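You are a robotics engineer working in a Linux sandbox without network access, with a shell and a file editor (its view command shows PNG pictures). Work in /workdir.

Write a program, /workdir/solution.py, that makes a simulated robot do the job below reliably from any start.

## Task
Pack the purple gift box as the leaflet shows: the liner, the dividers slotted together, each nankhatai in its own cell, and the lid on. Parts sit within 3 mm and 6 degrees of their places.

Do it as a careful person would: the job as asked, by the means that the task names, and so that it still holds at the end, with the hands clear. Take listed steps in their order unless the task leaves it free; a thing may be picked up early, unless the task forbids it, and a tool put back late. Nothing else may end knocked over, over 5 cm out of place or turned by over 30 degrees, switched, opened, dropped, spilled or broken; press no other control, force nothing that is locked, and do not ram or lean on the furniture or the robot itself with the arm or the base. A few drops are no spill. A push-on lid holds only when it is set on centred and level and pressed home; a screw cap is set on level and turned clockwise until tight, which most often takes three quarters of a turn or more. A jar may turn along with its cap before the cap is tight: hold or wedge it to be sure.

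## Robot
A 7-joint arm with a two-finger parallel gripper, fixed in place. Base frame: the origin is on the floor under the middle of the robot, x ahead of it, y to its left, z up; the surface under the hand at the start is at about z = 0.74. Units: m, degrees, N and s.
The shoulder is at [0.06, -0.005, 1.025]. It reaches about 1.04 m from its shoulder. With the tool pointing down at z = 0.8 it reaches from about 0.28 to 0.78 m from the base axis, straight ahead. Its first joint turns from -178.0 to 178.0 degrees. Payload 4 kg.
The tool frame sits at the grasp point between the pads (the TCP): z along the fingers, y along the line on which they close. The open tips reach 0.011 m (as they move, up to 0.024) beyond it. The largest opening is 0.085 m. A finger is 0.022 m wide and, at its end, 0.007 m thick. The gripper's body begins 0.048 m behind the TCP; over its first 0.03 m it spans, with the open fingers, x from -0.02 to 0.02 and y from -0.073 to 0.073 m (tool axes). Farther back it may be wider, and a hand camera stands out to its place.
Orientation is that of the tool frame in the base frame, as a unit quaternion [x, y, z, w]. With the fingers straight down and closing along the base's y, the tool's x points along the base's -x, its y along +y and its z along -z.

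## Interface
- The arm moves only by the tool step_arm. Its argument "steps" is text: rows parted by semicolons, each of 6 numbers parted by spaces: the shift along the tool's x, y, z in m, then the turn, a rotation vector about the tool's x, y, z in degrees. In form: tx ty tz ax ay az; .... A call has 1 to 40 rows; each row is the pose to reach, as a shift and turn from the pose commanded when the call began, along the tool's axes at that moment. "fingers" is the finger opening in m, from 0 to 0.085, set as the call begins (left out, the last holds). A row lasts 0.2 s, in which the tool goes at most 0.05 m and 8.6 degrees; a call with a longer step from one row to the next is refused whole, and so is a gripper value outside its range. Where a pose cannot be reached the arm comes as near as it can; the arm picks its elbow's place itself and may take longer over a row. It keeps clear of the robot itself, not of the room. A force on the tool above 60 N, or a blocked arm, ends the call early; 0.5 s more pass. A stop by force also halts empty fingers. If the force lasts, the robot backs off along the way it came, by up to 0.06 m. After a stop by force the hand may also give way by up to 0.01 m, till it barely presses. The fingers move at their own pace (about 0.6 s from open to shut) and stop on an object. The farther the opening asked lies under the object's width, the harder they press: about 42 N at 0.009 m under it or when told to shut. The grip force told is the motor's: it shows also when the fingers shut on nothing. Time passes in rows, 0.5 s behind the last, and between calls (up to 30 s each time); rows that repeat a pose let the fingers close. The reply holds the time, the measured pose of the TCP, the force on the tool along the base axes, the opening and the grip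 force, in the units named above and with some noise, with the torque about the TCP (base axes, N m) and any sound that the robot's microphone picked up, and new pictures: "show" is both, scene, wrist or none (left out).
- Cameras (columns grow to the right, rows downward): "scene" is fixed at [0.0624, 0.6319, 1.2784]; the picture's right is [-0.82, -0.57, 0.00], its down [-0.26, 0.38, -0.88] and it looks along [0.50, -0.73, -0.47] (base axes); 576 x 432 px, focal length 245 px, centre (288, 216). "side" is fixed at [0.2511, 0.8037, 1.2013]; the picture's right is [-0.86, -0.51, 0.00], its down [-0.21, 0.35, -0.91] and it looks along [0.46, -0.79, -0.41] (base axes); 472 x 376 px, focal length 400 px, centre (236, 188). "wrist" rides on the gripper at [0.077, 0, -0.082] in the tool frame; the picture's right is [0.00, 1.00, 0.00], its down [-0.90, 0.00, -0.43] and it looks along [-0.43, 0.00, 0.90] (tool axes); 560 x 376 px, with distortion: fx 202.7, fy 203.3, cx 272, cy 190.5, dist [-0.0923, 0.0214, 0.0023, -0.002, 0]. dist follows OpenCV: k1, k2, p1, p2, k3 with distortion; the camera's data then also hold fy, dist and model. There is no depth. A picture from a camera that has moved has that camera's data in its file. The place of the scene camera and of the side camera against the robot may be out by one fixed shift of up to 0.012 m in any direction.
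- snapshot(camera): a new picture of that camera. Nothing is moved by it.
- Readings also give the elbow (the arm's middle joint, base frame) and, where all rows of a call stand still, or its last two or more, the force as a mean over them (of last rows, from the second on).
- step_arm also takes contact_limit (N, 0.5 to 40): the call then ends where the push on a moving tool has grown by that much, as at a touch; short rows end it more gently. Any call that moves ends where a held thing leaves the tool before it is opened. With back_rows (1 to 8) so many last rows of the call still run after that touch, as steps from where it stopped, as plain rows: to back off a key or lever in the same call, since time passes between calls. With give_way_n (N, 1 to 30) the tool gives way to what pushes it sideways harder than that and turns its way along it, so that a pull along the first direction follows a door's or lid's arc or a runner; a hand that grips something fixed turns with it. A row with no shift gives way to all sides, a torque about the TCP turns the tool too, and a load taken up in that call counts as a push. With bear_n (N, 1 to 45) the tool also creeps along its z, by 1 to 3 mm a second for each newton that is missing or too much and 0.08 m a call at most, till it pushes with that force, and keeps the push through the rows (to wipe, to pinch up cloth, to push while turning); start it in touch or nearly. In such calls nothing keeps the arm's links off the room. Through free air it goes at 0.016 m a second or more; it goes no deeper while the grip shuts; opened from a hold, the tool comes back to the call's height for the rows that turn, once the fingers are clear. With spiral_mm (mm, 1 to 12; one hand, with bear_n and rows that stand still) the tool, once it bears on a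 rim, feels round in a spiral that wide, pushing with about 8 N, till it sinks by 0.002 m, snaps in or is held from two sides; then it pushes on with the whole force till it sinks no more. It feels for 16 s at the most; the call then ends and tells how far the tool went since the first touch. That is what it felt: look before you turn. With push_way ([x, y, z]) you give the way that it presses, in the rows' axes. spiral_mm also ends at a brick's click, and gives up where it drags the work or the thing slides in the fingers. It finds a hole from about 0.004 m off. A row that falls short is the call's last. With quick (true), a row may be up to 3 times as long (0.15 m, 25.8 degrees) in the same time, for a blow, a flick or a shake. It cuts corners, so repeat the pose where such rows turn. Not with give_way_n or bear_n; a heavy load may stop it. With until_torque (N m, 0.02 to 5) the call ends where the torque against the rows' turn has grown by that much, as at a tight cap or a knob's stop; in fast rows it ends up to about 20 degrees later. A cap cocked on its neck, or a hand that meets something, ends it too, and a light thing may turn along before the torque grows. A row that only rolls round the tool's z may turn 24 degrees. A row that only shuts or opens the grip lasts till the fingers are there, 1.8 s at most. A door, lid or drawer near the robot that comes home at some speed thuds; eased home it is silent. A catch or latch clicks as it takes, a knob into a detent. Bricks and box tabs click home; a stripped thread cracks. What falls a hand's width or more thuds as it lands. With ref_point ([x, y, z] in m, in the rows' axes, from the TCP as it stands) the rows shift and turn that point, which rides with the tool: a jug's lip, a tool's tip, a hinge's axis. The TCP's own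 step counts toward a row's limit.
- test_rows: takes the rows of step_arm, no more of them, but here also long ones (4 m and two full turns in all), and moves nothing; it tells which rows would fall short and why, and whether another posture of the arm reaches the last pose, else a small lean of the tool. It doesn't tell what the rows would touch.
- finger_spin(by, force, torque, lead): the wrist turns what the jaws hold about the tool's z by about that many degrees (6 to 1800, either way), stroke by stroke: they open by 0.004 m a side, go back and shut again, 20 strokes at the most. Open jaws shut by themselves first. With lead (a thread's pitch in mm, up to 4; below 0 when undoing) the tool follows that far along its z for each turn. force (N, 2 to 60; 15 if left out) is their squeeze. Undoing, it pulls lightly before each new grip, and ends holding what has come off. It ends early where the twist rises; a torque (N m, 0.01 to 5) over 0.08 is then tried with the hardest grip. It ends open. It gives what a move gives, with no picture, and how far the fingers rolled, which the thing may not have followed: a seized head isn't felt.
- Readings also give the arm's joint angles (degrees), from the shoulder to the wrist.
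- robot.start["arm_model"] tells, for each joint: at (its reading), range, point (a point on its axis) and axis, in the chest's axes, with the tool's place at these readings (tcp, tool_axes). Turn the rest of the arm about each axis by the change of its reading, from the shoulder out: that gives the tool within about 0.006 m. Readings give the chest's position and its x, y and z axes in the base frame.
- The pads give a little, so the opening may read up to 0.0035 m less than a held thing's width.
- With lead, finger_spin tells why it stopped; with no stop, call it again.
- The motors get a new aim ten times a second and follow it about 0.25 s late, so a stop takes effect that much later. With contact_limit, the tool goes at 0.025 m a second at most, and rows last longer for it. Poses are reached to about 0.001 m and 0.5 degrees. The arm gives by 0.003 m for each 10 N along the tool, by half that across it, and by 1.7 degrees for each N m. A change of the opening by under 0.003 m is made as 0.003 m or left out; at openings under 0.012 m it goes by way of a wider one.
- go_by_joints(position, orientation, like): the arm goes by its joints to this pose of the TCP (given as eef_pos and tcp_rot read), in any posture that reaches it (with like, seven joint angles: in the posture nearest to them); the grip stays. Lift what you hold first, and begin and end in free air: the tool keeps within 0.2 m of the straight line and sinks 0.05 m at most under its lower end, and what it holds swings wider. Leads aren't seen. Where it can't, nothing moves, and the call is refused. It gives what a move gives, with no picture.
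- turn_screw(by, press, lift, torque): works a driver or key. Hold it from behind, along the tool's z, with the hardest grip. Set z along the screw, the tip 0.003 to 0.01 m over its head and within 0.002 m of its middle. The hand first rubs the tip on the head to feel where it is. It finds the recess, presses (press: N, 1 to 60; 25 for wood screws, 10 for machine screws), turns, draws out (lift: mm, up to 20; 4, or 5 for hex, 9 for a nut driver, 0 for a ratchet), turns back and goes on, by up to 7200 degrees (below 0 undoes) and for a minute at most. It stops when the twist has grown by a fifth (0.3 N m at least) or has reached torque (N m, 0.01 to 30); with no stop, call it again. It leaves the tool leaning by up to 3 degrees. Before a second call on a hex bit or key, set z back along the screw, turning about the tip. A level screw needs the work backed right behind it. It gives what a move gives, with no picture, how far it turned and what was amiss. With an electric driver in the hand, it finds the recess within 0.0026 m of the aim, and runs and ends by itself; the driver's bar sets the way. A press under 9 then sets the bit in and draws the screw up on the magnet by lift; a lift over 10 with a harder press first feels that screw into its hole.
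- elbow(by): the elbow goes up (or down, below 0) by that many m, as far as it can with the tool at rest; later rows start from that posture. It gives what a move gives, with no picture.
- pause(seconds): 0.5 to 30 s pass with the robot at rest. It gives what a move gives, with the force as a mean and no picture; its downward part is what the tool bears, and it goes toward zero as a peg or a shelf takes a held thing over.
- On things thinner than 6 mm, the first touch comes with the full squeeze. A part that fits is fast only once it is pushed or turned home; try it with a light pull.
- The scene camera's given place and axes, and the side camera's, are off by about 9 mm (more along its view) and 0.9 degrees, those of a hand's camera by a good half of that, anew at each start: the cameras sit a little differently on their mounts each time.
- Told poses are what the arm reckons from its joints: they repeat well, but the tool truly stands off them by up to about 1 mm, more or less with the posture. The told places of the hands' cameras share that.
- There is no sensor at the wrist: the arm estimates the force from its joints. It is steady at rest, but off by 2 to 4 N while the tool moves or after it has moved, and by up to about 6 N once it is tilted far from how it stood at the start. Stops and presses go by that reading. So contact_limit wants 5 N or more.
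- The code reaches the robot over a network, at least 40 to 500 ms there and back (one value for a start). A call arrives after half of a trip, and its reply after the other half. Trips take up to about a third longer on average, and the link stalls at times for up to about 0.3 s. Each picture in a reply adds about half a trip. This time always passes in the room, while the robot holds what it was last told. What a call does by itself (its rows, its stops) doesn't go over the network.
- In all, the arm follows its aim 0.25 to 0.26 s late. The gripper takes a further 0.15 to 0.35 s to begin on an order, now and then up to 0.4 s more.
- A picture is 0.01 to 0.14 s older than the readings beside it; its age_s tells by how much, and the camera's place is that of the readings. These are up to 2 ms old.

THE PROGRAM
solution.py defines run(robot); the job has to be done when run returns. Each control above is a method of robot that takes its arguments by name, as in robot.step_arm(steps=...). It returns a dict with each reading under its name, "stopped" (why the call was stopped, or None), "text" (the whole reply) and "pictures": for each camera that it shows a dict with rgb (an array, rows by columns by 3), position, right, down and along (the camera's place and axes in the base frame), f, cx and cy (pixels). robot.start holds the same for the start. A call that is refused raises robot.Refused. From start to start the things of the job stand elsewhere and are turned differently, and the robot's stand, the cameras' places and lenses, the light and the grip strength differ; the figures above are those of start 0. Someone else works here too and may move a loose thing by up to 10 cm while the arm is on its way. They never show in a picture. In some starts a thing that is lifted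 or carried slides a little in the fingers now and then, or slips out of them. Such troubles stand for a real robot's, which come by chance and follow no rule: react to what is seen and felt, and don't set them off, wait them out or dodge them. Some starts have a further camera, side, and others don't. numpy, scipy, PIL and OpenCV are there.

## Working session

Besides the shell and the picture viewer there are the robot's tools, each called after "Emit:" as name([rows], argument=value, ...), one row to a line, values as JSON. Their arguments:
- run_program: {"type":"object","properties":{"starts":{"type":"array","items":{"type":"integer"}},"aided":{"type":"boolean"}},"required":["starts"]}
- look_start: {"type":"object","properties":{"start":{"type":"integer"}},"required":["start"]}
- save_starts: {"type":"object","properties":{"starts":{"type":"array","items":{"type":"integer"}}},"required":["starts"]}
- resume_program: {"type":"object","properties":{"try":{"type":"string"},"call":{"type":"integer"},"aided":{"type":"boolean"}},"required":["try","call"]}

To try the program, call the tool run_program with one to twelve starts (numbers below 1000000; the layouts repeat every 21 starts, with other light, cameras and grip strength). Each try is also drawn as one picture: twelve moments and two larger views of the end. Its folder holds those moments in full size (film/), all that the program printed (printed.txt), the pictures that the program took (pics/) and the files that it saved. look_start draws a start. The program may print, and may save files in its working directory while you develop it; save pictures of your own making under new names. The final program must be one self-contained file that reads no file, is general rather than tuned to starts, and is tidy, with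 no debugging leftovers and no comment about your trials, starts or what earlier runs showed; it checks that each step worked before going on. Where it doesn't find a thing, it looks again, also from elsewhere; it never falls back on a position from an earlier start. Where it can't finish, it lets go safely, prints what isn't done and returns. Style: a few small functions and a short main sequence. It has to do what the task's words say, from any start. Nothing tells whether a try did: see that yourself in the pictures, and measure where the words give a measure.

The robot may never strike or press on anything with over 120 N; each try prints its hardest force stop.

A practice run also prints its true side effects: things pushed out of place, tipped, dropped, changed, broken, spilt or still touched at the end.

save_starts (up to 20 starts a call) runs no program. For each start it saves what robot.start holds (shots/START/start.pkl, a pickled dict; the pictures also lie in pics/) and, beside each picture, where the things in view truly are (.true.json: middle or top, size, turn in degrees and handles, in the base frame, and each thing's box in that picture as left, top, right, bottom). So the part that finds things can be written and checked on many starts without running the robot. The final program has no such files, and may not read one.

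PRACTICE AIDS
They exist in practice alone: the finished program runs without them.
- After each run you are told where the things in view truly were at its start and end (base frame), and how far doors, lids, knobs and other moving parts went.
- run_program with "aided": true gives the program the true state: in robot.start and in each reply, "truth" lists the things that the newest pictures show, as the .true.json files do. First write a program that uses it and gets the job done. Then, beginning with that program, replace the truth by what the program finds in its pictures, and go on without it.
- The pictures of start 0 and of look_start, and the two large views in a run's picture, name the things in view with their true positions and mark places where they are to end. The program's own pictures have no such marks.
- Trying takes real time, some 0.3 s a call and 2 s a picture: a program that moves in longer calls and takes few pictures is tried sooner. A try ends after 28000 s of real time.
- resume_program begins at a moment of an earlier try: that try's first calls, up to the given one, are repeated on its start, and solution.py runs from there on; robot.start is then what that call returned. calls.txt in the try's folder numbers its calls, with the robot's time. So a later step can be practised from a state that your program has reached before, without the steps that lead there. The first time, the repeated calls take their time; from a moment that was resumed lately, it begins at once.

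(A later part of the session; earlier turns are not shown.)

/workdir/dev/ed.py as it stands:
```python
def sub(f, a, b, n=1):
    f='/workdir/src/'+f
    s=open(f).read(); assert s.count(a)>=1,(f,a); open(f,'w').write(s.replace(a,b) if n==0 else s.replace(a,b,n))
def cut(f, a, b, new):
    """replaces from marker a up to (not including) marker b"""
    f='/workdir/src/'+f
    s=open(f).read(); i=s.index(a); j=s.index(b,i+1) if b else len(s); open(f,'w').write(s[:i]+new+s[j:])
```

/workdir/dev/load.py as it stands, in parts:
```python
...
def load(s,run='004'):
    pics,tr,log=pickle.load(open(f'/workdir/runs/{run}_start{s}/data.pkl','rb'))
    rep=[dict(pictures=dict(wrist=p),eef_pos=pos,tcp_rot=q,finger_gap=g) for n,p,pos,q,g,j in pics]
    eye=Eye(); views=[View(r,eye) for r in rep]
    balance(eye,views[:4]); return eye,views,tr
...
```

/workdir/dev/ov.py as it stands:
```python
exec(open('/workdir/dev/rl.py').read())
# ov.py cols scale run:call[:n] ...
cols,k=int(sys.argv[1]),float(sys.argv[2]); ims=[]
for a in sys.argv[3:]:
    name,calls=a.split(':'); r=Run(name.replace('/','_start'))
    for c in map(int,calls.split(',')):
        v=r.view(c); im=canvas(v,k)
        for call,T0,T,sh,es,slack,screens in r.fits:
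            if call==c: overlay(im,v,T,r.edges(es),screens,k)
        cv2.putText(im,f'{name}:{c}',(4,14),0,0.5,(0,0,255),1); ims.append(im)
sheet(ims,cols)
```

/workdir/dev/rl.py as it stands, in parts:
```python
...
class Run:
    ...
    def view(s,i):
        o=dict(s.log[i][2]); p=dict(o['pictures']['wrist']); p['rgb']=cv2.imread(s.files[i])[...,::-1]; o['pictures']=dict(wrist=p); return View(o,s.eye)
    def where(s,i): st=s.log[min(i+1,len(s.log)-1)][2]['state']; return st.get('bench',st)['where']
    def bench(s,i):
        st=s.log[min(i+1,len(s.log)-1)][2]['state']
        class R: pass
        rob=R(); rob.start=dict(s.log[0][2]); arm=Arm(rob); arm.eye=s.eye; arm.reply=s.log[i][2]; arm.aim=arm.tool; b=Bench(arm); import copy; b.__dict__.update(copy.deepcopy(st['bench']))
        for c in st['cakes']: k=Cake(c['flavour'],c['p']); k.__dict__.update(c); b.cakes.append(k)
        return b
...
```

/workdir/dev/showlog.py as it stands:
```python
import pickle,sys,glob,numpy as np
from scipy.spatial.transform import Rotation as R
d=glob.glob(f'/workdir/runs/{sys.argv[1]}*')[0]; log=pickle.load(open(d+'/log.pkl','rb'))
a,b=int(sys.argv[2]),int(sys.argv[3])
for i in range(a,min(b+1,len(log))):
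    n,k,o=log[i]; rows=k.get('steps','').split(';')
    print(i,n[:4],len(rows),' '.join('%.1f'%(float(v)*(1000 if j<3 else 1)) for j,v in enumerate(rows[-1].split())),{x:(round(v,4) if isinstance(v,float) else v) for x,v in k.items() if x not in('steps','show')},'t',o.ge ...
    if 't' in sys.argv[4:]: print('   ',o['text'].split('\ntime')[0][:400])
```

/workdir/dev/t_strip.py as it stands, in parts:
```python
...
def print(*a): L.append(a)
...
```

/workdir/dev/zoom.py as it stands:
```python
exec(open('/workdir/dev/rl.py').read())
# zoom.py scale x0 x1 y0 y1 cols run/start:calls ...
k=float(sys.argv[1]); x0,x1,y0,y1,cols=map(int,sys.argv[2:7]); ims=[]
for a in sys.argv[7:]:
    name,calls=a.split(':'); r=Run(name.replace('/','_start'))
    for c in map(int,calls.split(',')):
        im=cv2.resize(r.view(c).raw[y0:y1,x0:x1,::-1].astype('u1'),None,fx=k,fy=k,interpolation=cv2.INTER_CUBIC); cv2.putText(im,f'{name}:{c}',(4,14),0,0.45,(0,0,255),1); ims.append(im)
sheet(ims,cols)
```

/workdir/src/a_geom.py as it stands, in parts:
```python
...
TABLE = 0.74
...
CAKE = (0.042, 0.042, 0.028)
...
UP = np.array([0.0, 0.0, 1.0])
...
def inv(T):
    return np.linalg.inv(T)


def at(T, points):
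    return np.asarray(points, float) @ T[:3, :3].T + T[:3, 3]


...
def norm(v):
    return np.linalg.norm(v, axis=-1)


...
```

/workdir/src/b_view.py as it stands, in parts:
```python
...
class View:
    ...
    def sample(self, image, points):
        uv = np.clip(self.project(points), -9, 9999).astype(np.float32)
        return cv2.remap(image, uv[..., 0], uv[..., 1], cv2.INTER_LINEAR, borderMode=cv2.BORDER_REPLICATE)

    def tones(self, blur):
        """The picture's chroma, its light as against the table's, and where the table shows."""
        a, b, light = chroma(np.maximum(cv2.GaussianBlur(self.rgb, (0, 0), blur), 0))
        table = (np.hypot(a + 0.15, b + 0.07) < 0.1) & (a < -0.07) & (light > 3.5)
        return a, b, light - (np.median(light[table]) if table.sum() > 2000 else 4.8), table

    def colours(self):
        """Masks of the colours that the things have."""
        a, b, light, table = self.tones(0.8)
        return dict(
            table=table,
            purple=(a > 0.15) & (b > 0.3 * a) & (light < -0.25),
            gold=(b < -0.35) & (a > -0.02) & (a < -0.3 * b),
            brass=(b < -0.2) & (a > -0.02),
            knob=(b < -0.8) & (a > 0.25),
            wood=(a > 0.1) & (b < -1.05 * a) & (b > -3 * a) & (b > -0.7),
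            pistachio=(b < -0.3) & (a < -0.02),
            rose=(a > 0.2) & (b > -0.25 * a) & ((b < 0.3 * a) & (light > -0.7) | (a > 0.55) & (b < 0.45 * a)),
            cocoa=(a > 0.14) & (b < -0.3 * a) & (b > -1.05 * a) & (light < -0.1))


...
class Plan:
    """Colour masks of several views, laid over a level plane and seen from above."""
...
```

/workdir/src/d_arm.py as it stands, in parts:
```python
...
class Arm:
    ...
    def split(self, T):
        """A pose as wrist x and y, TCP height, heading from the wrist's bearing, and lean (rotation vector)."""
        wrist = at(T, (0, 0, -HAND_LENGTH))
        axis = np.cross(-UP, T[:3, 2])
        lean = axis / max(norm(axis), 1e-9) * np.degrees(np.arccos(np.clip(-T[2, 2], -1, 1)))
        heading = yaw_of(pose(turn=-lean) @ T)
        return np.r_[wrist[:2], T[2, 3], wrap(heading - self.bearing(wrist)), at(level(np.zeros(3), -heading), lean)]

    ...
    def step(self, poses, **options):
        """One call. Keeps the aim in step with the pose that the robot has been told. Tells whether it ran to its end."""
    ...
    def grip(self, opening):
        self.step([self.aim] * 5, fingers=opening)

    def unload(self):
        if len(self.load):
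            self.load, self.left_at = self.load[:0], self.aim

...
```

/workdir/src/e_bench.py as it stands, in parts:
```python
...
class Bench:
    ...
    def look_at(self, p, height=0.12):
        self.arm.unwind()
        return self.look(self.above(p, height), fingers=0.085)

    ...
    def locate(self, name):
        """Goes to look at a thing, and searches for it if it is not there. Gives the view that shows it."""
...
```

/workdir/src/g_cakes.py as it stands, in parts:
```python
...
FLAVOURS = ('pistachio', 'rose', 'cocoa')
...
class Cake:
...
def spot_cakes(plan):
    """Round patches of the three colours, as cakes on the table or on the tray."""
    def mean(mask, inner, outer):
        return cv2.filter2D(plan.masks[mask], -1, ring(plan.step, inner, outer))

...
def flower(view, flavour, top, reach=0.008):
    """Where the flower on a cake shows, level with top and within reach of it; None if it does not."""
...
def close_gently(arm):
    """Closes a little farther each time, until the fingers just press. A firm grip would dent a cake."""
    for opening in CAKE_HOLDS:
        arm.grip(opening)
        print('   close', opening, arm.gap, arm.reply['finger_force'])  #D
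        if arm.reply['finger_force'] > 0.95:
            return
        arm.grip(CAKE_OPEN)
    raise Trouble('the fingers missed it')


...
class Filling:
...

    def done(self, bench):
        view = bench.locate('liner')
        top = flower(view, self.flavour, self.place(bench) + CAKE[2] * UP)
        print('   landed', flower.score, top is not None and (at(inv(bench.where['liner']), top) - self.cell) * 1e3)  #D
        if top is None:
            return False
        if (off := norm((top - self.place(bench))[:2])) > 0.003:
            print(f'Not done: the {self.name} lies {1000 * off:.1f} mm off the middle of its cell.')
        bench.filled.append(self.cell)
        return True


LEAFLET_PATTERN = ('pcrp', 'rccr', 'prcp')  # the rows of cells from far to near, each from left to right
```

```bash
cd /workdir && cat > dev/col2.py <<'E'
exec(open('/workdir/dev/rl.py').read())
out=pickle.load(open('/workdir/dev/cakes.pkl','rb'))
g=np.array([[(x,y,-0.002) for x in np.linspace(-.012,.012,9)] for y in np.linspace(-.012,.012,9)])
ringp=np.array([[(r*np.cos(t),r*np.sin(t),-0.024) for t in np.linspace(0,6.28,24)] for r in (0.045,0.05)])
P=[];Q=[]
for n,cakes in out:
    r=Run(n)
    for fl,c,top in cakes:
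        if fl!='rose': continue
        c=max(k for k in r.files if k<=c)
        v=r.view(c); a,b,l,t=v.tones(0.8); raw=cv2.GaussianBlur(v.raw,(0,0),0.8)
        P.append(np.c_[v.sample(raw,top+g).reshape(-1,3),v.sample(a,top+g).ravel(),v.sample(b,top+g).ravel()])
        Q.append(np.c_[v.sample(raw,top+ringp).reshape(-1,3),v.sample(a,top+ringp).ravel(),v.sample(b,top+ringp).ravel(),v.sample(l,top+ringp).ravel()])
P=np.concatenate(P);Q=np.concatenate(Q)
for lo in range(110,255,10):
    m=(P[:,0]>lo)&(P[:,0]<=lo+10)
    if m.sum()>10: print(lo,m.sum(),np.percentile(P[m,3],(1,10,50,90)),np.percentile(P[m,4],(1,10,50,90)))
m=(abs(Q[:,3]-0.0)<0.1)&(abs(Q[:,4])<0.08); print('grey',m.sum(),np.percentile(Q[m,3:],(0.1,1,10,50,90,99,99.9),axis=0).T)
H,_,_=np.histogram2d(Q[:,3],Q[:,4],[np.arange(-.2,.42,.03),np.arange(-.33,.15,.03)]); print(np.arange(-.33,.15,.03)); 
for a,h in zip(np.arange(-.2,.42,.03),H): print('%.2f'%a,h.astype(int))
E
OMP_NUM_THREADS=1 python3 dev/col2.py
```

```text
110 39 [0.19  0.244 0.279 0.56 ] [-0.028 -0.005  0.02   0.113]
120 102 [0.218 0.246 0.268 0.482] [-0.017 -0.005  0.009  0.094]
130 242 [0.211 0.241 0.268 0.476] [-0.013 -0.003  0.012  0.082]
140 499 [0.234 0.245 0.267 0.494] [-0.012 -0.003  0.011  0.084]
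150 851 [0.235 0.246 0.267 0.47 ] [-0.012 -0.002  0.01   0.082]
160 1301 [0.236 0.245 0.266 0.419] [-0.013 -0.003  0.008  0.067]
170 1865 [0.229 0.243 0.264 0.382] [-0.013 -0.002  0.008  0.055]
180 2362 [0.225 0.24  0.26  0.351] [-0.013 -0.002  0.008  0.047]
190 2532 [0.21  0.232 0.254 0.314] [-0.019 -0.002  0.007  0.033]
200 2266 [0.197 0.225 0.248 0.296] [-0.02  -0.001  0.007  0.027]
210 1749 [0.181 0.217 0.241 0.284] [-0.028 -0.001  0.007  0.024]
220 1258 [0.15  0.194 0.23  0.277] [-0.036 -0.002  0.006  0.024]
230 824 [0.124 0.176 0.218 0.258] [-0.033 -0.004  0.005  0.017]
240 500 [0.076 0.124 0.199 0.239] [-0.039 -0.013  0.004  0.015]
250 203 [-0.001  0.055  0.137  0.211] [-0.037 -0.024 -0.001  0.007]
grey 6374 [[-0.097 -0.079 -0.04  -0.025 -0.014  0.032  0.073]
 [-0.077 -0.032  0.017  0.031  0.042  0.051  0.059]
 [-0.899 -0.565 -0.083  0.207  0.365  0.424  0.449]]
[-0.33 -0.3  -0.27 -0.24 -0.21 -0.18 -0.15 -0.12 -0.09 -0.06 -0.03 -0.    0.03  0.06  0.09  0.12]
-0.20 [0 0 0 0 0 0 0 0 2 9 1 0 0 0 0]
-0.17 [   0    0    0    0    0    0    0    0 1062 1122    5    0    0    0    0]
-0.14 [  0   0   0   0   0   0   2  10 291 689   7   0   0   0   0]
-0.11 [ 0  0  0  0  0  0  3 38 24 38 44  0  0  0  0]
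-0.08 [ 0  0  0  0  0  0  2  4  6  8 43 22 53  2  0]
-0.05 [   0    0    0    0    0    0    0    1    4    0   13 1543 2912    2    0]
-0.02 [  0   0   0   0   0   0   0   0   7   2  19 982 559   1   0]
0.01 [ 0  0  0  0  0  0  1  6 16  2  7 49 27  0  0]
0.04 [ 0  0  0  0  0  0  3 22 16  0  4 14 12  0  0]
0.07 [0 0 0 0 0 0 2 7 3 0 3 1 4 0 0]
0.10 [0 0 0 0 0 0 0 0 0 1 1 0 3 1 0]
0.13 [0 0 0 0 0 0 0 0 0 0 0 0 3 5 0]
0.16 [0 0 0 0 0 1 0 1 1 0 0 0 4 1 0]
0.19 [0 0 0 0 1 1 0 0 0 1 0 2 0 9 0]
0.22 [0 0 0 0 0 0 1 0 0 0 0 1 0 1 2]
0.25 [0 0 0 0 0 0 0 0 0 0 2 6 0 6 4]
0.28 [0 0 0 2 1 2 0 0 0 0 1 2 1 4 4]
0.31 [0 1 3 6 0 0 0 0 0 0 0 4 0 1 0]
0.34 [0 1 8 3 0 2 0 0 0 1 0 0 0 0 0]
0.37 [1 0 0 0 0 0 0 0 0 0 0 0 0 0 0]
```

```bash
cd /workdir && grep -n "landed\|  cake \[\|again\|in hand" runs/043_start192/notes.txt | cut -c1-170 | head -24; python3 dev/zoom.py 3 140 400 60 260 2 043/192:135 043/190:135 2>&1 | tail -1; python3 dev/ov.py 2 1.5 043/192:135,121
```

```text
102:[106]    cake [0.492 0.07  0.74 ] [0.49  0.068 0.74 ] ((0.99999994), (0.9638158)) 0.87846845 [0.492 0.07  0.768]
104:[107]    again 0.87445414 [0.   0.25 0.  ]
108:[115]    in hand 0.9085668 [ 0.  0. -0.] 0.0416 2.1
113:[121]    landed 0.8424627 [-0.289 -1.493 28.   ]
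115:[122]    cake [0.576 0.34  0.74 ] [0.58  0.338 0.74 ] ((0.99999994), (1.0)) 0.8849526 [0.58  0.34  0.768]
117:[123]    again 0.89990926 [0.5  0.25 0.  ]
120:[129]    in hand 0.8871489 [ 0.  0. -0.] 0.0416 1.4
125:[135]    landed 0.5970284 False
127:[136]    cake [0.67  0.224 0.744] [0.671 0.222 0.744] ((0.99999994), (7.675616e-17)) 0.89364576 [0.672 0.223 0.772]
129:[137]    again 0.8928094 [0.5 0.  0. ]
132:[143]    in hand 0.8962773 [ 0. -0.  0.] 0.0416 1.3
137:[150]    landed 0.30417237 False
139:[151]    cake [0.969 0.25  0.74 ] [0.973 0.248 0.74 ] ((0.99999994), (1.0)) 0.8177077 [0.976 0.25  0.768]
141:[152]    again 0.9097989 [ 0.  -0.5  0. ]
145:[160]    in hand 0.6898256 [ 4.555 -0.488  6.756] 0.0405 0.4
151:[167]    landed 0.24985012 False
155:[183]    landed 0.27269518 False
160:[199]    landed 0.24439321 False
165:[215]    landed 0.26559407 False
170:[231]    landed 0.24723609 False
175:[247]    landed 0.27618733 False
KeyError: 'wrist'
```

View /workdir/v/a.png

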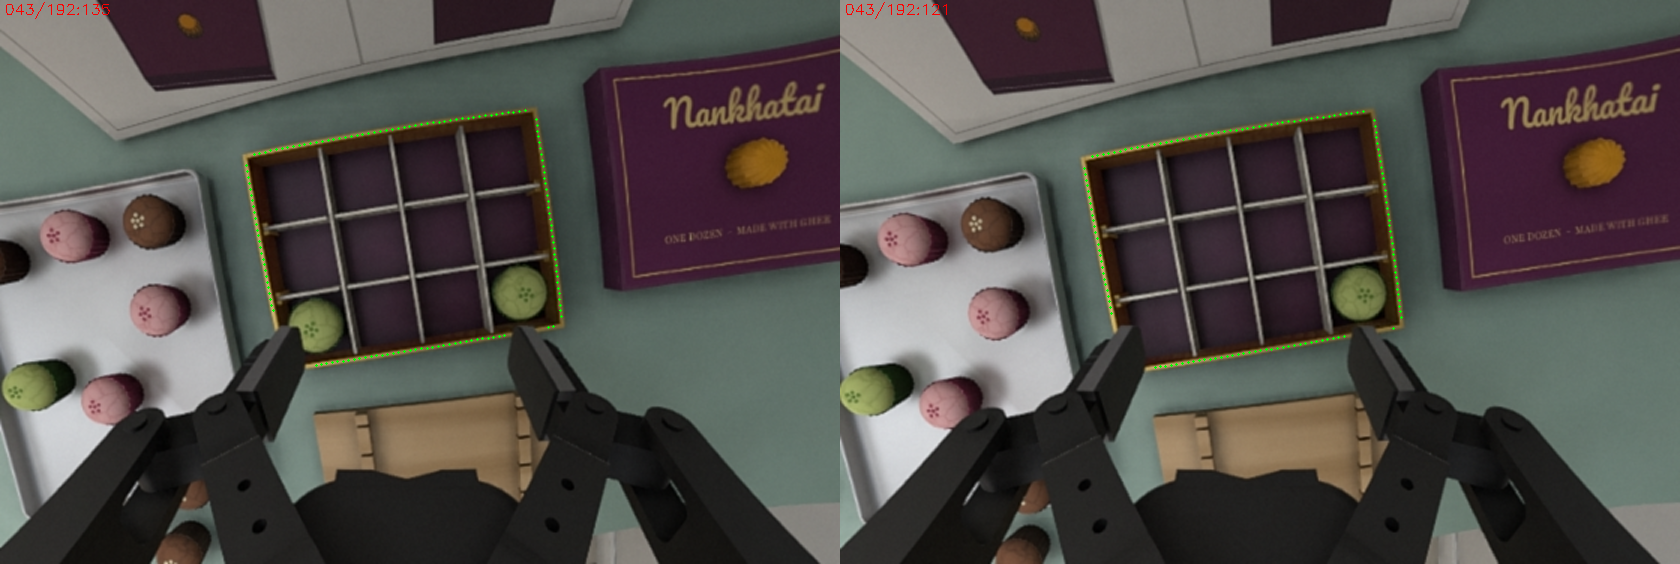

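```bash
cd /workdir && for d in runs/02[6-9]* runs/03* runs/04*; do [ -f $d/notes.txt ] && grep -H "TROUBLE" $d/notes.txt | grep -v "start19[126]" | head -4; done | cut -c6-170; sed -n '/^\[11[0-9]\]/,/^\[14[0-9]\]/p' runs/043_start194/notes.txt | cut -c1-200 | head -40; python3 dev/showlog.py 043_start194 120 132
```

```text
027_start105/notes.txt:[36] TROUBLE long divider: dropped on purpose
027_start105/notes.txt:[130] TROUBLE long divider: it will not stand
027_start105/notes.txt:[224] TROUBLE long divider: it will not stand
027_start105/notes.txt:[319] TROUBLE long divider: it will not stand
027_start107/notes.txt:[37] TROUBLE long divider: dropped on purpose
027_start107/notes.txt:[83] TROUBLE long divider: dropped on purpose
027_start107/notes.txt:[96] TROUBLE long divider: it slipped out of the fingers
027_start107/notes.txt:[223] TROUBLE long divider: it will not stand
027_start109/notes.txt:[34] TROUBLE long divider: dropped on purpose
027_start109/notes.txt:[79] TROUBLE long divider: dropped on purpose
027_start109/notes.txt:[194] TROUBLE long divider: it will not stand
027_start109/notes.txt:[313] TROUBLE long divider: it will not stand
027_start114/notes.txt:[36] TROUBLE long divider: dropped on purpose
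027_start114/notes.txt:[83] TROUBLE long divider: dropped on purpose
027_start114/notes.txt:[112] TROUBLE long divider: it slipped out of the fingers
027_start114/notes.txt:[235] TROUBLE long divider: it will not stand
027_start119/notes.txt:[32] TROUBLE long divider: dropped on purpose
027_start119/notes.txt:[78] TROUBLE long divider: dropped on purpose
027_start119/notes.txt:[122] TROUBLE short divider: dropped on purpose
027_start119/notes.txt:[174] TROUBLE short divider: dropped on purpose
027_start123/notes.txt:[35] TROUBLE long divider: dropped on purpose
027_start123/notes.txt:[86] TROUBLE long divider: dropped on purpose
027_start123/notes.txt:[130] TROUBLE short divider: dropped on purpose
027_start123/notes.txt:[179] TROUBLE short divider: dropped on purpose
028_start105/notes.txt:[33] TROUBLE long divider: dropped on purpose
028_start105/notes.txt:[80] TROUBLE long divider: dropped on purpose
028_start105/notes.txt:[131] TROUBLE short divider: dropped on purpose
028_start105/notes.txt:[183] TROUBLE short divider: dropped on purpose
028_start107/notes.txt:[46] TROUBLE long divider: dropped on purpose
028_start107/notes.txt:[90] TROUBLE long divider: dropped on purpose
028_start107/notes.txt:[151] TROUBLE short divider: dropped on purpose
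028_start107/notes.txt:[199] TROUBLE short divider: dropped on purpose
028_start109/notes.txt:[35] TROUBLE long divider: dropped on purpose
028_start109/notes.txt:[84] TROUBLE long divider: dropped on purpose
028_start109/notes.txt:[150] TROUBLE short divider: dropped on purpose
028_start109/notes.txt:[165] TROUBLE short divider: the arm stopped short: stopped in row 23: the arm was blocked (forearm on something outside); the commanded pose 
028_start114/notes.txt:[32] TROUBLE long divider: dropped on purpose
028_start114/notes.txt:[136] TROUBLE long divider: dropped on purpose
028_start114/notes.txt:[185] TROUBLE short divider: dropped on purpose
028_start114/notes.txt:[219] TROUBLE short divider: the arm stopped short: out of reach
031_start130/notes.txt:[32] TROUBLE long divider: dropped on purpose
031_start130/notes.txt:[83] TROUBLE long divider: it slipped out of the fingers
031_start130/notes.txt:[140] TROUBLE long divider: it slipped out of the fingers
031_start135/notes.txt:[33] TROUBLE long divider: dropped on purpose
031_start135/notes.txt:[78] TROUBLE long divider: dropped on purpose
031_start135/notes.txt:[124] TROUBLE short divider: dropped on purpose
031_start135/notes.txt:[137] TROUBLE short divider: it slipped out of the fingers
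031_start137/notes.txt:[34] TROUBLE long divider: dropped on purpose
031_start137/notes.txt:[99] TROUBLE long divider: dropped on purpose
031_start137/notes.txt:[137] TROUBLE long divider: it slipped out of the fingers
031_start137/notes.txt:[321] TROUBLE long divider: it will not stand
031_start140/notes.txt:[33] TROUBLE long divider: dropped on purpose
031_start140/notes.txt:[103] TROUBLE long divider: dropped on purpose
031_start140/notes.txt:[146] TROUBLE short divider: dropped on purpose
031_start140/notes.txt:[197] TROUBLE short divider: dropped on purpose
031_start144/notes.txt:[34] TROUBLE long divider: dropped on purpose
031_start144/notes.txt:[143] TROUBLE long divider: dropped on purpose
031_start144/notes.txt:[187] TROUBLE short divider: dropped on purpose
031_start144/notes.txt:[252] TROUBLE short divider: it does not go in
032_start126/notes.txt:[18] TROUBLE liner: dropped on purpose
032_start126/notes.txt:[31] TROUBLE liner: dropped on purpose
032_start126/notes.txt:[44] TROUBLE liner: dropped on purpose
032_start126/notes.txt:[56] TROUBLE lid: dropped on purpose
032_start127/notes.txt:[18] TROUBLE liner: dropped on purpose
032_start127/notes.txt:[35] TROUBLE liner: dropped on purpose
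032_start127/notes.txt:[47] TROUBLE lid: dropped on purpose
032_start127/notes.txt:[60] TROUBLE lid: dropped on purpose
032_start129/notes.txt:[17] TROUBLE liner: dropped on purpose
032_start129/notes.txt:[28] TROUBLE liner: dropped on purpose
032_start129/notes.txt:[40] TROUBLE liner: dropped on purpose
032_start129/notes.txt:[77] TROUBLE lid: dropped on purpose
032_start131/notes.txt:[18] TROUBLE liner: dropped on purpose
032_start131/notes.txt:[35] TROUBLE liner: dropped on purpose
032_start131/notes.txt:[41] TROUBLE lid: it is no longer where it was
032_start131/notes.txt:[54] TROUBLE lid: dropped on purpose
032_start133/notes.txt:[18] TROUBLE liner: dropped on purpose
032_start133/notes.txt:[30] TROUBLE liner: dropped on purpose
032_start133/notes.txt:[44] TROUBLE liner: dropped on purpose
032_start133/notes.txt:[73] TROUBLE lid: dropped on purpose
032_start136/notes.txt:[18] TROUBLE liner: dropped on purpose
032_start136/notes.txt:[32] TROUBLE liner: dropped on purpose
032_start136/notes.txt:[46] TROUBLE lid: dropped on purpose
032_start136/notes.txt:[59] TROUBLE lid: dropped on purpose
033_start147/notes.txt:[125] TROUBLE pistachio nankhatai in row 1, column 4: it is no longer where it was
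033_start148/notes.txt:[108] TROUBLE short divider: it is not to be seen
033_start150/notes.txt:[112] TROUBLE pistachio nankhatai in row 1, column 1: it slipped out of the fingers
033_start151/notes.txt:[42] TROUBLE long divider: it does not go in
033_start152/notes.txt:[50] TROUBLE long divider: it slipped out of the fingers
033_start152/notes.txt:[86] TROUBLE long divider: it does not go in
033_start153/notes.txt:[148] TROUBLE pistachio nankhatai in row 3, column 4: it slipped out of the fingers
033_start154/notes.txt:[51] TROUBLE long divider: it does not go in
035_start160/notes.txt:[59] TROUBLE long divider: it slipped out of the fingers
035_start160/notes.txt:[72] TROUBLE long divider: it slipped out of the fingers
041_start168/notes.txt:[15] TROUBLE liner: it does not sit in the fingers as it should
041_start168/notes.txt:[24] TROUBLE liner: it does not sit in the fingers as it should
041_start168/notes.txt:[33] TROUBLE liner: it does not sit in the fingers as it should
041_start168/notes.txt:[42] TROUBLE liner: it does not sit in the fingers as it should
041_start169/notes.txt:[56] TROUBLE long divider: it does not go in
041_start171/notes.txt:[88] TROUBLE short divider: it slipped out of the fingers
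041_start174/notes.txt:[52] TROUBLE long divider: it does not go in
041_start174/notes.txt:[79] TROUBLE long divider: it does not go in
041_start174/notes.txt:[213] TROUBLE pistachio nankhatai in row 3, column 4: the box is not to be seen
041_start174/notes.txt:[231] TROUBLE pistachio nankhatai in row 3, column 4: the box is not to be seen
042_start179/notes.txt:[32] TROUBLE long divider: it slipped out of the fingers
042_start180/notes.txt:[45] TROUBLE long divider: it slipped out of the fingers
042_start184/notes.txt:[135] TROUBLE pistachio nankhatai in row 1, column 4: it is no longer where it was
042_start186/notes.txt:[155] TROUBLE pistachio nankhatai in row 3, column 4: it is no longer where it was
042_start187/notes.txt:[103] TROUBLE short divider: it slipped out of the fingers
042_start187/notes.txt:[174] TROUBLE pistachio nankhatai in row 3, column 1: it is no longer where it was
043_start189/notes.txt:[12] TROUBLE liner: it is no longer where it was
043_start193/notes.txt:[56] TROUBLE long divider: it does not go in
043_start194/notes.txt:[128] TROUBLE pistachio nankhatai in row 1, column 4: it does not sit in the fingers as it should
043_start195/notes.txt:[38] TROUBLE long divider: it does not go in
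043_start195/notes.txt:[87] TROUBLE short divider: it slipped out of the fingers
043_start195/notes.txt:[264] TROUBLE rose nankhatai in row 2, column 4: it is no longer where it was
043_start198/notes.txt:[107] TROUBLE short divider: it slipped out of the fingers
043_start198/notes.txt:[284] TROUBLE rose nankhatai in row 3, column 2: it is no longer where it was
[110]    gap 0.0415 1.2 0.88728267 [0.022 0.559 0.   ]
[112]    in hand 0.875285 [-0.147  0.539 -0.001] 0.0415 1.2
[112]    shows 1.00 0.5039681140207822
[116]    settle 2 [[-0.13, -0.44]]
[117]    set [-0.227 -0.541 41.454] 13.248415158482961
[120]    track liner 1.00 [-0.031 -0.191  0.   ] -0.03 0.0
[120]    landed 0.8472309 [-0.981  0.316 28.   ]
[120] == pistachio nankhatai in row 1, column 4
[121]    cake [0.606 0.07  0.744] [0.607 0.071 0.744] ((0.99999994), (0.2836143)) 0.89708066 [0.606 0.071 0.772]
[121]    plan [ 13.47    0.      7.717 363.839]
[122]    again 0.9051317 [0. 0. 0.]
[125]    close 0.0408 0.0415 1.1
[126]    gap 0.0415 0.6 0.9070526 [-0.103  0.743 -0.002]
[128]    in hand 0.24537008 False 0.0412 0.0
[128] TROUBLE pistachio nankhatai in row 1, column 4: it does not sit in the fingers as it should
[132]    track liner 1.00 [0.12  0.308 0.   ] 0.04 0.0
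[132]    landed 0.29260808 False
[132] NOT DONE
[133]    cake [0.606 0.071 0.744] [0.607 0.072 0.744] ((0.99825287), (0.28289473)) 0.897857 [0.606 0.071 0.772]
[133]    plan [ 13.47    0.      7.695 363.881]
[134]    again 0.9186675 [0.25 0.   0.  ]
[137]    close 0.0408 0.0415 0.3
[139]    close 0.0406 0.0412 1.4
[140]    gap 0.0412 1.0 0.902413 [ 0.149  0.776 -0.003]
120 step 6 -20.2 -87.5 -52.3 0.4 20.1 -1.6 {'fingers': 0.085} t 270.3 [0.6528, -0.1061, 0.874] F [0.3, 1.0, 1.9] gap 0.0853 0.0  
121 step 7 -123.3 -150.6 -23.7 5.9 0.0 -16.3 {'fingers': 0.085} t 272.6 [0.5557, 0.0637, 0.8543] F [-0.2, 1.2, 0.7] gap 0.0853 0.1  
122 step 6 35.3 -0.6 50.8 0.0 -20.0 -0.1 {'fingers': 0.056} t 275.3 [0.6064, 0.0706, 0.8182] F [-1.3, -1.3, 0.0] gap 0.0563 0.1  
123 step 2 -0.0 -0.0 19.9 -0.0 -0.0 0.0 {} t 276.5 [0.6063, 0.0705, 0.7987] F [-0.1, -0.5, 0.0] gap 0.0563 0.1  
124 step 2 -0.0 -0.1 20.1 -0.0 -0.0 0.0 {'contact_limit': 6} t 278.2 [0.6063, 0.0703, 0.7786] F [-0.4, 0.9, -0.1] gap 0.0563 0.2  
125 step 5 -0.0 0.0 0.0 0.0 -0.0 0.0 {'fingers': 0.0408} t 280.4 [0.6063, 0.0706, 0.7789] F [-0.3, 1.8, -0.1] gap 0.0415 1.1  
126 step 2 0.0 0.0 0.0 0.0 0.0 0.0 {} t 281.5 [0.6063, 0.0705, 0.7789] F [-0.3, 1.7, -0.2] gap 0.0415 0.6  
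127 step 3 0.0 -0.0 -30.0 -0.0 0.0 0.0 {} t 282.9 [0.6062, 0.0707, 0.8087] F [0.6, 0.6, 0.7] gap 0.0412 0.0  
128 step 7 23.9 115.2 -5.6 -0.1 -0.1 4.0 {} t 285.1 [0.6454, -0.0407, 0.8139] F [0.1, -0.8, 0.0] gap 0.0412 0.0  
129 step 3 0.0 -0.0 0.0 0.0 0.0 -0.0 {} t 286.5 [0.6454, -0.0405, 0.8142] F [0.4, -0.8, -0.4] gap 0.0412 0.0  
130 step 5 -0.0 0.0 0.0 0.0 -0.0 0.0 {'fingers': 0.0532} t 288.8 [0.6454, -0.0405, 0.8141] F [0.3, -0.8, -0.2] gap 0.0531 0.0  
131 step 2 -0.0 0.0 -12.3 -0.0 0.0 -0.0 {} t 289.9 [0.6453, -0.0407, 0.8263] F [-0.2, -2.4, -0.1] gap 0.0531 0.1  
132 step 7 3.5 66.2 -47.1 -2.1 20.1 13.4 {'fingers': 0.085} t 292.4 [0.6535, -0.1061, 0.8738] F [0.8, 0.5, 0.9] gap 0.0853 0.0  
```

```bash
cd /workdir && cat > dev/t2.py <<'E'
import glob,re,numpy as np
R=[]
for d in sorted(glob.glob('/workdir/runs/04[1-9]*')):
    L=open(d+'/notes.txt').read().splitlines(); last=None
    for i,l in enumerate(L):
        t=l.split()
        if t[1]=='close': last=[float(x) for x in t[2:5]]
        if t[1]=='gap' and last and len(t)>5: 
            g=[float(t[2]),float(t[3])]
            h=[x for x in L[i+1:i+4] if 'in hand' in x]
            if h: R.append(last+g+[float(x) for x in h[0].split()[-2:]]+['False' not in h[0]])
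            last=None
R=np.array(R,float); np.set_printoptions(precision=4,suppress=True)
print(len(R)); print('noise',np.std(R[:,2]-R[:,4])/1.414)
m=(R[:,2]+R[:,4]+R[:,6])/3; print(np.percentile(m,(0,1,5,25,50,75,95,99,100)))
for o in (.0408,.0406,.0404,.0402,.04):
    k=R[:,0]==o
    if k.any(): print(o,k.sum(),np.percentile(m[k],(0,5,50,95,100)))
print(R[np.argsort(m)[:12]])
E
python3 dev/t2.py
```

```text
378
noise 0.3102960873166899
[0.3667 0.5437 0.7667 1.2    1.5    1.7667 2.2333 2.4    2.6   ]
0.0408 106 [0.3667 0.5667 1.0333 1.5333 1.8667]
0.0406 205 [0.8    1.1667 1.6    2.3267 2.6   ]
0.0404 59 [0.8667 1.06   1.6333 2.07   2.3   ]
0.0402 6 [1.2    1.2833 1.55   1.675  1.7   ]
0.04 2 [1.9   1.905 1.95  1.995 2.   ]
[[0.0408 0.0415 0.8    0.0415 0.1    0.0415 0.2    1.    ]
 [0.0408 0.0417 1.     0.0417 0.2    0.0417 0.     1.    ]
 [0.0408 0.0413 0.8    0.0413 0.2    0.0413 0.3    1.    ]
 [0.0408 0.0416 0.8    0.0416 0.5    0.0416 0.1    1.    ]
 [0.0408 0.0416 0.8    0.0416 0.7    0.0416 0.2    1.    ]
 [0.0408 0.0415 1.1    0.0415 0.6    0.0412 0.     0.    ]
 [0.0408 0.0417 0.8    0.0417 0.9    0.0417 0.     1.    ]
 [0.0408 0.0417 1.3    0.0417 0.1    0.0417 0.4    1.    ]
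 [0.0408 0.0417 0.9    0.0417 0.5    0.0417 0.5    1.    ]
 [0.0408 0.0416 1.3    0.0416 0.1    0.0416 0.5    1.    ]
 [0.0408 0.0417 1.     0.0417 0.2    0.0417 0.8    1.    ]
 [0.0408 0.0415 1.     0.0415 0.7    0.0415 0.4    1.    ]]
```

```bash
cd /workdir && python3 dev/showlog.py 033_start150 108 114 | cut -c1-220; python3 dev/showlog.py 033_start153 144 150 | cut -c1-220; grep -B3 -A8 "slipped" runs/033_start150/notes.txt runs/033_start153/notes.txt | cut -c14-200; cat > dev/t3.py <<'E'
import glob,pickle,re
for d in sorted(glob.glob('/workdir/runs/0*')):
    if int(d[14:17])<33: continue
    try: L=pickle.load(open(d+'/log.pkl','rb'))
    except Exception: continue
    for i,l in enumerate(L):
        if 'left the tool' in str(l[2].get('stopped')):
            j=i
            while 'fingers' not in l[1] and j>0 and L[j][1].get('fingers') is None: j-=1
            print(d[14:],i,'since grip: calls',i-j,'t %.1f'%(l[2]['time']-L[j][2]['time']),'z',l[2]['eef_pos'],'from',L[j][2]['eef_pos'],l[2]['stopped'][:30])
E
python3 dev/t3.py
```

```text
108 step 9 -264.0 -119.4 -71.3 5.1 -7.4 -17.2 {'fingers': 0.085} t 233.0 [0.4423, 0.0607, 0.8497] F [-0.9, 2.9, 0.9] gap 0.085 0.1  
109 step 6 41.1 0.6 45.6 1.8 -12.5 -15.8 {'fingers': 0.056} t 235.3 [0.492, 0.0689, 0.8145] F [-1.5, 0.9, 0.2] gap 0.0562 0.1  
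110 step 2 0.0 -0.1 20.4 0.0 0.0 -0.0 {} t 236.4 [0.4919, 0.0691, 0.7934] F [0.0, 0.3, 0.9] gap 0.0562 0.0  
111 step 2 0.0 -0.0 19.8 0.0 0.0 -0.0 {'contact_limit': 6} t 238.0 [0.4917, 0.0696, 0.7734] F [-0.8, -0.2, 0.3] gap 0.0562 0.1  
112 step 5 0.0 -0.0 0.0 0.0 -0.0 -0.0 {'fingers': 0.0402} t 240.2 [0.4917, 0.0696, 0.7739] F [-0.7, -0.3, 0.4] gap 0.041 2.1 stopped in row 5: the held thing left the tool; the commanded pose is now the measured one 
113 step 3 0.0 0.0 0.0 0.0 0.0 -0.0 {} t 241.4 [0.4917, 0.0695, 0.7739] F [-0.7, -0.3, 0.3] gap 0.0418 2.2  
114 step 5 0.0 -0.0 -0.0 0.0 0.0 -0.0 {'fingers': 0.0538} t 243.5 [0.4917, 0.0695, 0.7739] F [-0.5, -0.3, 0.7] gap 0.054 0.0  
144 step 11 145.4 -323.8 78.8 11.3 19.1 -19.9 {'fingers': 0.085} t 313.3 [0.8311, 0.2485, 0.8504] F [1.5, -0.9, 0.6] gap 0.0853 0.1  
145 step 12 40.1 1.9 85.4 -30.6 19.8 26.1 {'fingers': 0.056} t 316.7 [0.9129, 0.2721, 0.8097] F [3.1, -2.3, 3.3] gap 0.0565 0.1  
146 step 2 -17.6 -0.1 10.1 -0.0 0.0 -0.0 {} t 317.9 [0.9134, 0.2721, 0.7899] F [3.3, -1.6, 1.0] gap 0.0565 0.0  
147 step 2 -17.5 0.1 10.0 -0.0 0.0 -0.0 {'contact_limit': 6} t 319.5 [0.9129, 0.2718, 0.7695] F [3.1, -1.8, 1.4] gap 0.0565 0.1  
148 step 5 0.0 0.0 -0.0 -0.0 -0.0 0.0 {'fingers': 0.0402} t 321.7 [0.9127, 0.2718, 0.7696] F [3.2, -2.0, 1.9] gap 0.0412 0.6 stopped in row 5: the held thing left the tool; the commanded pose is now the measured one 
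149 step 3 0.0 0.0 0.0 -0.0 -0.0 0.0 {} t 322.9 [0.9127, 0.2718, 0.7696] F [3.1, -2.0, 1.7] gap 0.0412 0.9  
150 step 5 0.0 0.0 0.0 -0.0 -0.0 0.0 {'fingers': 0.0532} t 325.0 [0.9127, 0.2718, 0.7696] F [3.1, -2.1, 1.8] gap 0.0527 0.2  
t150/notes.txt-[108]    plan [ 12.77    0.     25.8   345.948]
t150/notes.txt-[109]    again 0.87605155 [0.25 0.   0.  ]
t150/notes.txt-[112]    STOP stopped in row 5: the held thing left the tool; the commanded pose is now the measured one |  [-0.7, -0.3, 0.4] [-0.31   0.386 -0.155]
t150/notes.txt:[112] TROUBLE pistachio nankhatai in row 1, column 1: it slipped out of the fingers
t150/notes.txt-[116]    track liner 1.00 [-0.293  0.038 -0.   ] 0.03 0.0
t150/notes.txt-[116]    landed 0.38678706 False
t150/notes.txt-[116] NOT DONE
t150/notes.txt-[117]    cake [0.492 0.069 0.74 ] [0.493 0.07  0.74 ] ((0.99999994), (0.9885254)) 0.8744413 [0.492 0.069 0.768]
t150/notes.txt-[117]    plan [ 12.438   0.      9.806 345.974]
t150/notes.txt-[118]    again 0.8805836 [0.5 0.  0. ]
t150/notes.txt-[121]    gap 0.0418 1.6 [491.726  69.239 767.157]
t150/notes.txt-[123]    in hand 0.8930023 [0.546 0.122 0.001] 0.0418 1.7

t153/notes.txt-[144]    plan [ 37.922  60.    -22.53  395.242]
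t153/notes.txt-[145]    again 0.878817 [-0.25  0.25  0.  ]
t153/notes.txt-[148]    STOP stopped in row 5: the held thing left the tool; the commanded pose is now the measured one |  [3.2, -2.0, 1.9] [-0.282 -0.238  0.308]
t153/notes.txt:[148] TROUBLE pistachio nankhatai in row 3, column 4: it slipped out of the fingers
t153/notes.txt-[151]    elbow [45.1, 89.7, 78.8, 30.4, -29.6, 43.2, -62.9]
t153/notes.txt-[153]    track liner 0.98 [ 0.037 -0.109 -0.   ] 0.02 0.0
t153/notes.txt-[153]    landed 0.3611532 False
t153/notes.txt-[153] NOT DONE
t153/notes.txt-[154]    cake [0.926 0.267 0.74 ] [0.924 0.265 0.74 ] ((0.99999994), (1.0)) 0.74066085 [0.926 0.266 0.768]
t153/notes.txt-[154]    plan [ 38.474  60.    -22.56  395.263]
t153/notes.txt-[155]    again 0.8751469 [-0.5   0.25  0.  ]
t153/notes.txt-[158]    gap 0.0407 1.0 [925.123 266.372 768.33 ]
033_start150 112 since grip: calls 0 t 0.0 z [0.4917, 0.0696, 0.7739] from [0.4917, 0.0696, 0.7739] stopped in row 5: the held thi
033_start152 50 since grip: calls 1 t 1.5 z [0.5302, -0.0918, 0.8068] from [0.5302, -0.0917, 0.7765] stopped in row 4: the held thi
033_start153 148 since grip: calls 0 t 0.0 z [0.9127, 0.2718, 0.7696] from [0.9127, 0.2718, 0.7696] stopped in row 5: the held thi
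035_start160 59 since grip: calls 1 t 1.4 z [0.5803, -0.0442, 0.8069] from [0.5813, -0.0441, 0.7773] stopped in row 4: the held thi
035_start160 72 since grip: calls 1 t 1.2 z [0.5745, -0.0387, 0.8114] from [0.5749, -0.0382, 0.7817] stopped in row 4: the held thi
036_start152 23 since grip: calls 0 t 0.0 z [0.4339, 0.1653, 0.7739] from [0.4339, 0.1653, 0.7739] stopped in row 5: the held thi
036_start157 47 since grip: calls 0 t 0.0 z [0.447, 0.263, 0.774] from [0.447, 0.263, 0.774] stopped in row 5: the held thi
036_start157 62 since grip: calls 0 t 0.0 z [0.4468, 0.2631, 0.7741] from [0.4468, 0.2631, 0.7741] stopped in row 5: the held thi
036_start157 89 since grip: calls 0 t 0.0 z [0.4466, 0.2637, 0.7749] from [0.4466, 0.2637, 0.7749] stopped in row 5: the held thi
036_start157 110 since grip: calls 0 t 0.0 z [0.4467, 0.2627, 0.7748] from [0.4467, 0.2627, 0.7748] stopped in row 5: the held thi
036_start157 167 since grip: calls 0 t 0.0 z [0.4471, 0.2626, 0.7743] from [0.4471, 0.2626, 0.7743] stopped in row 5: the held thi
036_start157 173 since grip: calls 0 t 0.0 z [0.4475, 0.2625, 0.7745] from [0.4475, 0.2625, 0.7745] stopped in row 5: the held thi
039_start152 159 since grip: calls 0 t 0.0 z [0.5304, 0.2213, 0.7778] from [0.5304, 0.2213, 0.7778] stopped in row 1: the held thi
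039_start157 203 since grip: calls 0 t 0.0 z [0.736, 0.0989, 0.7789] from [0.736, 0.0989, 0.7789] stopped in row 1: the held thi
039_start157 204 since grip: calls 1 t 1.6 z [0.7359, 0.0989, 0.7791] from [0.736, 0.0989, 0.7789] stopped in row 2: the held thi
039_start157 267 since grip: calls 0 t 0.0 z [0.7362, 0.1005, 0.7791] from [0.7362, 0.1005, 0.7791] stopped in row 1: the held thi
039_start157 420 since grip: calls 1 t 1.0 z [0.5276, 0.1203, 0.7789] from [0.5276, 0.1203, 0.7788] stopped in row 2: the held thi
039_start157 472 since grip: calls 1 t 0.8 z [0.5269, 0.1221, 0.7786] from [0.527, 0.1221, 0.7785] stopped in row 1: the held thi
039_start157 536 since grip: calls 1 t 0.8 z [0.5269, 0.1212, 0.7784] from [0.5269, 0.1212, 0.7784] stopped in row 1: the held thi
039_start157 604 since grip: calls 1 t 0.9 z [0.4462, 0.2635, 0.7744] from [0.4462, 0.2635, 0.7743] stopped in row 2: the held thi
039_start157 668 since grip: calls 1 t 1.1 z [0.4462, 0.2633, 0.7749] from [0.4464, 0.2633, 0.775] stopped in row 2: the held thi
039_start157 699 since grip: calls 0 t 0.0 z [0.4413, 0.1846, 0.7748] from [0.4413, 0.1846, 0.7748] stopped in row 1: the held thi
041_start171 88 since grip: calls 2 t 3.3 z [0.6174, -0.1443, 0.8462] from [0.5251, -0.1045, 0.777] stopped in row 6: the held thi
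042_start179 32 since grip: calls 2 t 3.9 z [0.739, -0.1401, 0.8463] from [0.604, -0.1502, 0.7767] stopped in row 5: the held thi
042_start180 45 since grip: calls 1 t 1.5 z [0.5816, -0.0435, 0.8067] from [0.5815, -0.0442, 0.7765] stopped in row 4: the held thi
042_start187 103 since grip: calls 1 t 1.3 z [0.3988, -0.1425, 0.8068] from [0.3993, -0.1426, 0.7766] stopped in row 4: the held thi
043_start191 33 since grip: calls 1 t 1.7 z [0.5123, 0.1288, 0.8052] from [0.5119, 0.1286, 0.7758] stopped in row 4: the held thi
043_start195 87 since grip: calls 1 t 1.5 z [0.5016, -0.0259, 0.8067] from [0.5015, -0.0263, 0.7767] stopped in row 4: the held thi
043_start198 107 since grip: calls 2 t 2.8 z [0.6288, 0.2968, 0.8455] from [0.5942, 0.248, 0.7765] stopped in row 4: the held thi
```

```bash
cd /workdir && cat > /tmp/e.py <<'E'
exec(open('/workdir/dev/ed.py').read())
sub('b_view.py',"rose=(a > 0.2) & (b > -0.25 * a) & ((b < 0.3 * a) & (light > -0.7) | (a > 0.55) & (b < 0.45 * a)),",
 "rose=(a > 0.08) & (b > -0.05) & ((b < 0.02 + 0.22 * a) & (light > -0.7) | (a > 0.55) & (b < 0.45 * a)),")
sub('g_cakes.py',"""        arm.grip(opening)
        print('   close', opening, arm.gap, arm.reply['finger_force'])  #D
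        if arm.reply['finger_force'] > 0.95:
            return
""","""        arm.grip(opening)
        force = arm.squeeze()
        print('   close', opening, arm.gap, force)  #D
        if force > 0.95:
            return
""")
sub('d_arm.py',"""    def unload(self):""","""    def squeeze(self):
        \"\"\"The grip force, as the mean of the last reading and a new one.\"\"\"
        last = self.reply['finger_force']
        self.step([self.aim])
        return (last + self.reply['finger_force']) / 2

    def unload(self):""")
cut('g_cakes.py',"    def done(self, bench):","LEAFLET_PATTERN","""    def done(self, bench):
        view = bench.locate('liner')
        place = self.place(bench)
        if (top := flower(view, self.flavour, place + CAKE[2] * UP)) is None:  # a finger may hide it
            view = bench.look_at(place, 0.11)
            top = flower(view, self.flavour, place + CAKE[2] * UP)
        print('   landed', flower.score, top is not None and (at(inv(bench.where['liner']), top) - self.cell) * 1e3)  #D
        if top is None and Plan([view], place, 0.014, place[2] + 0.022, 0.002).masks[self.flavour].mean() < 0.4:
            return False
        if top is None or norm((top - place)[:2]) > 0.003:
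            print(f'Not done: the {self.name} does not sit in the middle of its cell.')
        bench.filled.append(self.cell)
        return True


""")
E
python3 /tmp/e.py; cat > dev/col3.py <<'E'
exec(open('/workdir/dev/rl.py').read())
# spot scores in the survey's overviews against the cakes that were found later
out=pickle.load(open('/workdir/dev/cakes.pkl','rb')); S={f:[] for f in FLAVOURS}; F=[]
for n,cakes in out:
    r=Run(n); calls=sorted(r.files); calls=[c for c in calls if c>0][:3]; b=r.bench(max(calls)+12); views=[r.view(c) for c in calls]
    plan=b.plan(views,(0.6,0.25),0.6,TABLE+0.022,0.003); found=spot_cakes(plan)
    seen=cv2.erode(plan.seen,np.ones((17,17)),borderValue=0)
    found=[c for c in found if seen[tuple(np.round((c.p[:2]-plan.points[0,0,:2])/plan.step).astype(int)[::-1])]]
    good=[c for c in found if any(f==c.flavour and norm(p[:2]-c.p[:2])<0.025 for f,_,p in cakes)]
    for c in good: S[c.flavour].append((round(float(c.score[0]),2),n))
    cnt=[sum(c.flavour==f for c in found) for f in FLAVOURS]
    if cnt!=[4,4,4]: print(n,cnt,[(c.flavour,c.p[:2],round(float(c.score[0]),2)) for c in found if c not in good])
for f in FLAVOURS: print(f,len(S[f]),sorted(S[f])[:6])
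E
OMP_NUM_THREADS=1 python3 dev/col3.py
```

```text
033_start149 [4, 4, 3] []
033_start156 [2, 4, 4] []
033_start158 [4, 3, 4] []
035_start159 [2, 4, 4] []
035_start160 [4, 4, 2] []
041_start170 [4, 4, 3] []Traceback (most recent call last):
  File "/workdir/dev/col3.py", line 6, in <module>
    plan=b.plan(views,(0.6,0.25),0.6,TABLE+0.022,0.003); found=spot_cakes(plan)
  File "/workdir/src/e_bench.py", line 79, in plan
    face = self.leaflet @ pose(turn=(60, 0, 0)) @ pose((0, LEAFLET[1] / 2, -0.002))
           ^^^^^^^^^^^^
AttributeError: 'Bench' object has no attribute 'leaflet'
```

```bash
cd /workdir && sed -i 's/b=r.bench(max(calls)+12)/b=r.bench(max(calls)+30)/' dev/col3.py && OMP_NUM_THREADS=1 python3 dev/col3.py; cat dev/tail.py
```

```text
033_start149 [4, 4, 3] []
033_start156 [2, 4, 4] []
033_start158 [4, 3, 4] []
035_start159 [2, 4, 4] []
035_start160 [4, 4, 2] []
041_start170 [4, 4, 3] []
041_start175 [4, 3, 4] []
041_start177 [3, 4, 4] []
042_start180 [2, 3, 5] [('cocoa', array([ 0.921, -0.044]), 0.45)]
042_start185 [4, 4, 3] []
043_start191 [4, 3, 3] [('rose', array([0.474, 0.412]), 0.98), ('cocoa', array([0.471, 0.313]), 0.9), ('cocoa', array([0.339, 0.178]), 0.89), ('cocoa', array([0.402, 0.244]), 0.87)]
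043_start197 [3, 4, 4] []
043_start198 [3, 4, 4] []
043_start200 [4, 3, 4] []
pistachio 203 [(0.77, '042_start168'), (0.79, '043_start189'), (0.82, '033_start147'), (0.83, '043_start192'), (0.85, '033_start150'), (0.85, '033_start154')]
rose 194 [(0.83, '035_start160'), (0.85, '033_start154'), (0.85, '043_start193'), (0.86, '033_start151'), (0.88, '041_start172'), (0.89, '033_start155')]
cocoa 191 [(0.52, '042_start178'), (0.57, '042_start168'), (0.57, '042_start178'), (0.62, '042_start168'), (0.67, '033_start156'), (0.72, '042_start168')]


# ---- development only
import copy as _copy, pickle as _pickle, os as _os, time as _time
_FITS = []
class _Rec:
    def __init__(s, robot): s._r = robot; s.start = robot.start; s.Refused = robot.Refused; s.log = [('start', {}, s._slim(robot.start))]
    def _slim(s, o):
        d = {k: v for k, v in o.items() if k not in ('pictures',)}
        d['pictures'] = {c: {k: v for k, v in p.items() if k != 'rgb'} for c, p in o.get('pictures', {}).items()}
        if _B: d['state'] = dict(eye=dict(vars(_B[0].arm.eye)), cakes=[dict(vars(c)) for c in _B[0].cakes], load=_B[0].arm.load, left_at=_B[0].arm.left_at, bench=_copy.deepcopy({k: v for k, v in vars(_B[0]).items() if k not in ('arm', 'cakes')}))
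        return d
    def __getattr__(s, name):
        f = getattr(s._r, name)
        def g(**k):
            o = f(**k); s.log.append((name, k, s._slim(o)))
            for p in o.get('pictures', {}).values(): p['call'] = len(s.log) - 1
            return o
        return g
_B = []
_init = Bench.__init__
def _new(self, *a): _init(self, *a); _B.append(self)
Bench.__init__ = _new
_fit = fit
def fit(view, T, edges, slack=FLAT, screens=(), *a, **k):
    out = _fit(view, T, edges, slack, screens, *a, **k)
    _FITS.append((view.picture.get('call'), T, out[0], out[1], [vars(e) for e in edges], slack, screens)); return out
_run = run
_LINES = []
def print(*a):
    _LINES.append('[%d] ' % (len(_R.log) - 1) + ' '.join(str(x) for x in a).replace('np.float64', '').replace('np.float32', '').replace('array', ''))
def run(robot):
    global _R
    np.set_printoptions(precision=3, suppress=True, linewidth=200)
    _R = _Rec(robot)
    try: _run(_R)
    except Exception:
        import traceback; _LINES.append('CRASH ' + ' | '.join(l.strip() for l in traceback.format_exc().splitlines()[-9:] if '^' not in l and '~' not in l))
    finally:
        _pickle.dump(_R.log, open('log.pkl', 'wb')); _pickle.dump(_FITS, open('fits.pkl', 'wb')); open('notes.txt', 'w').write('\n'.join(_LINES) + '\n')
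```

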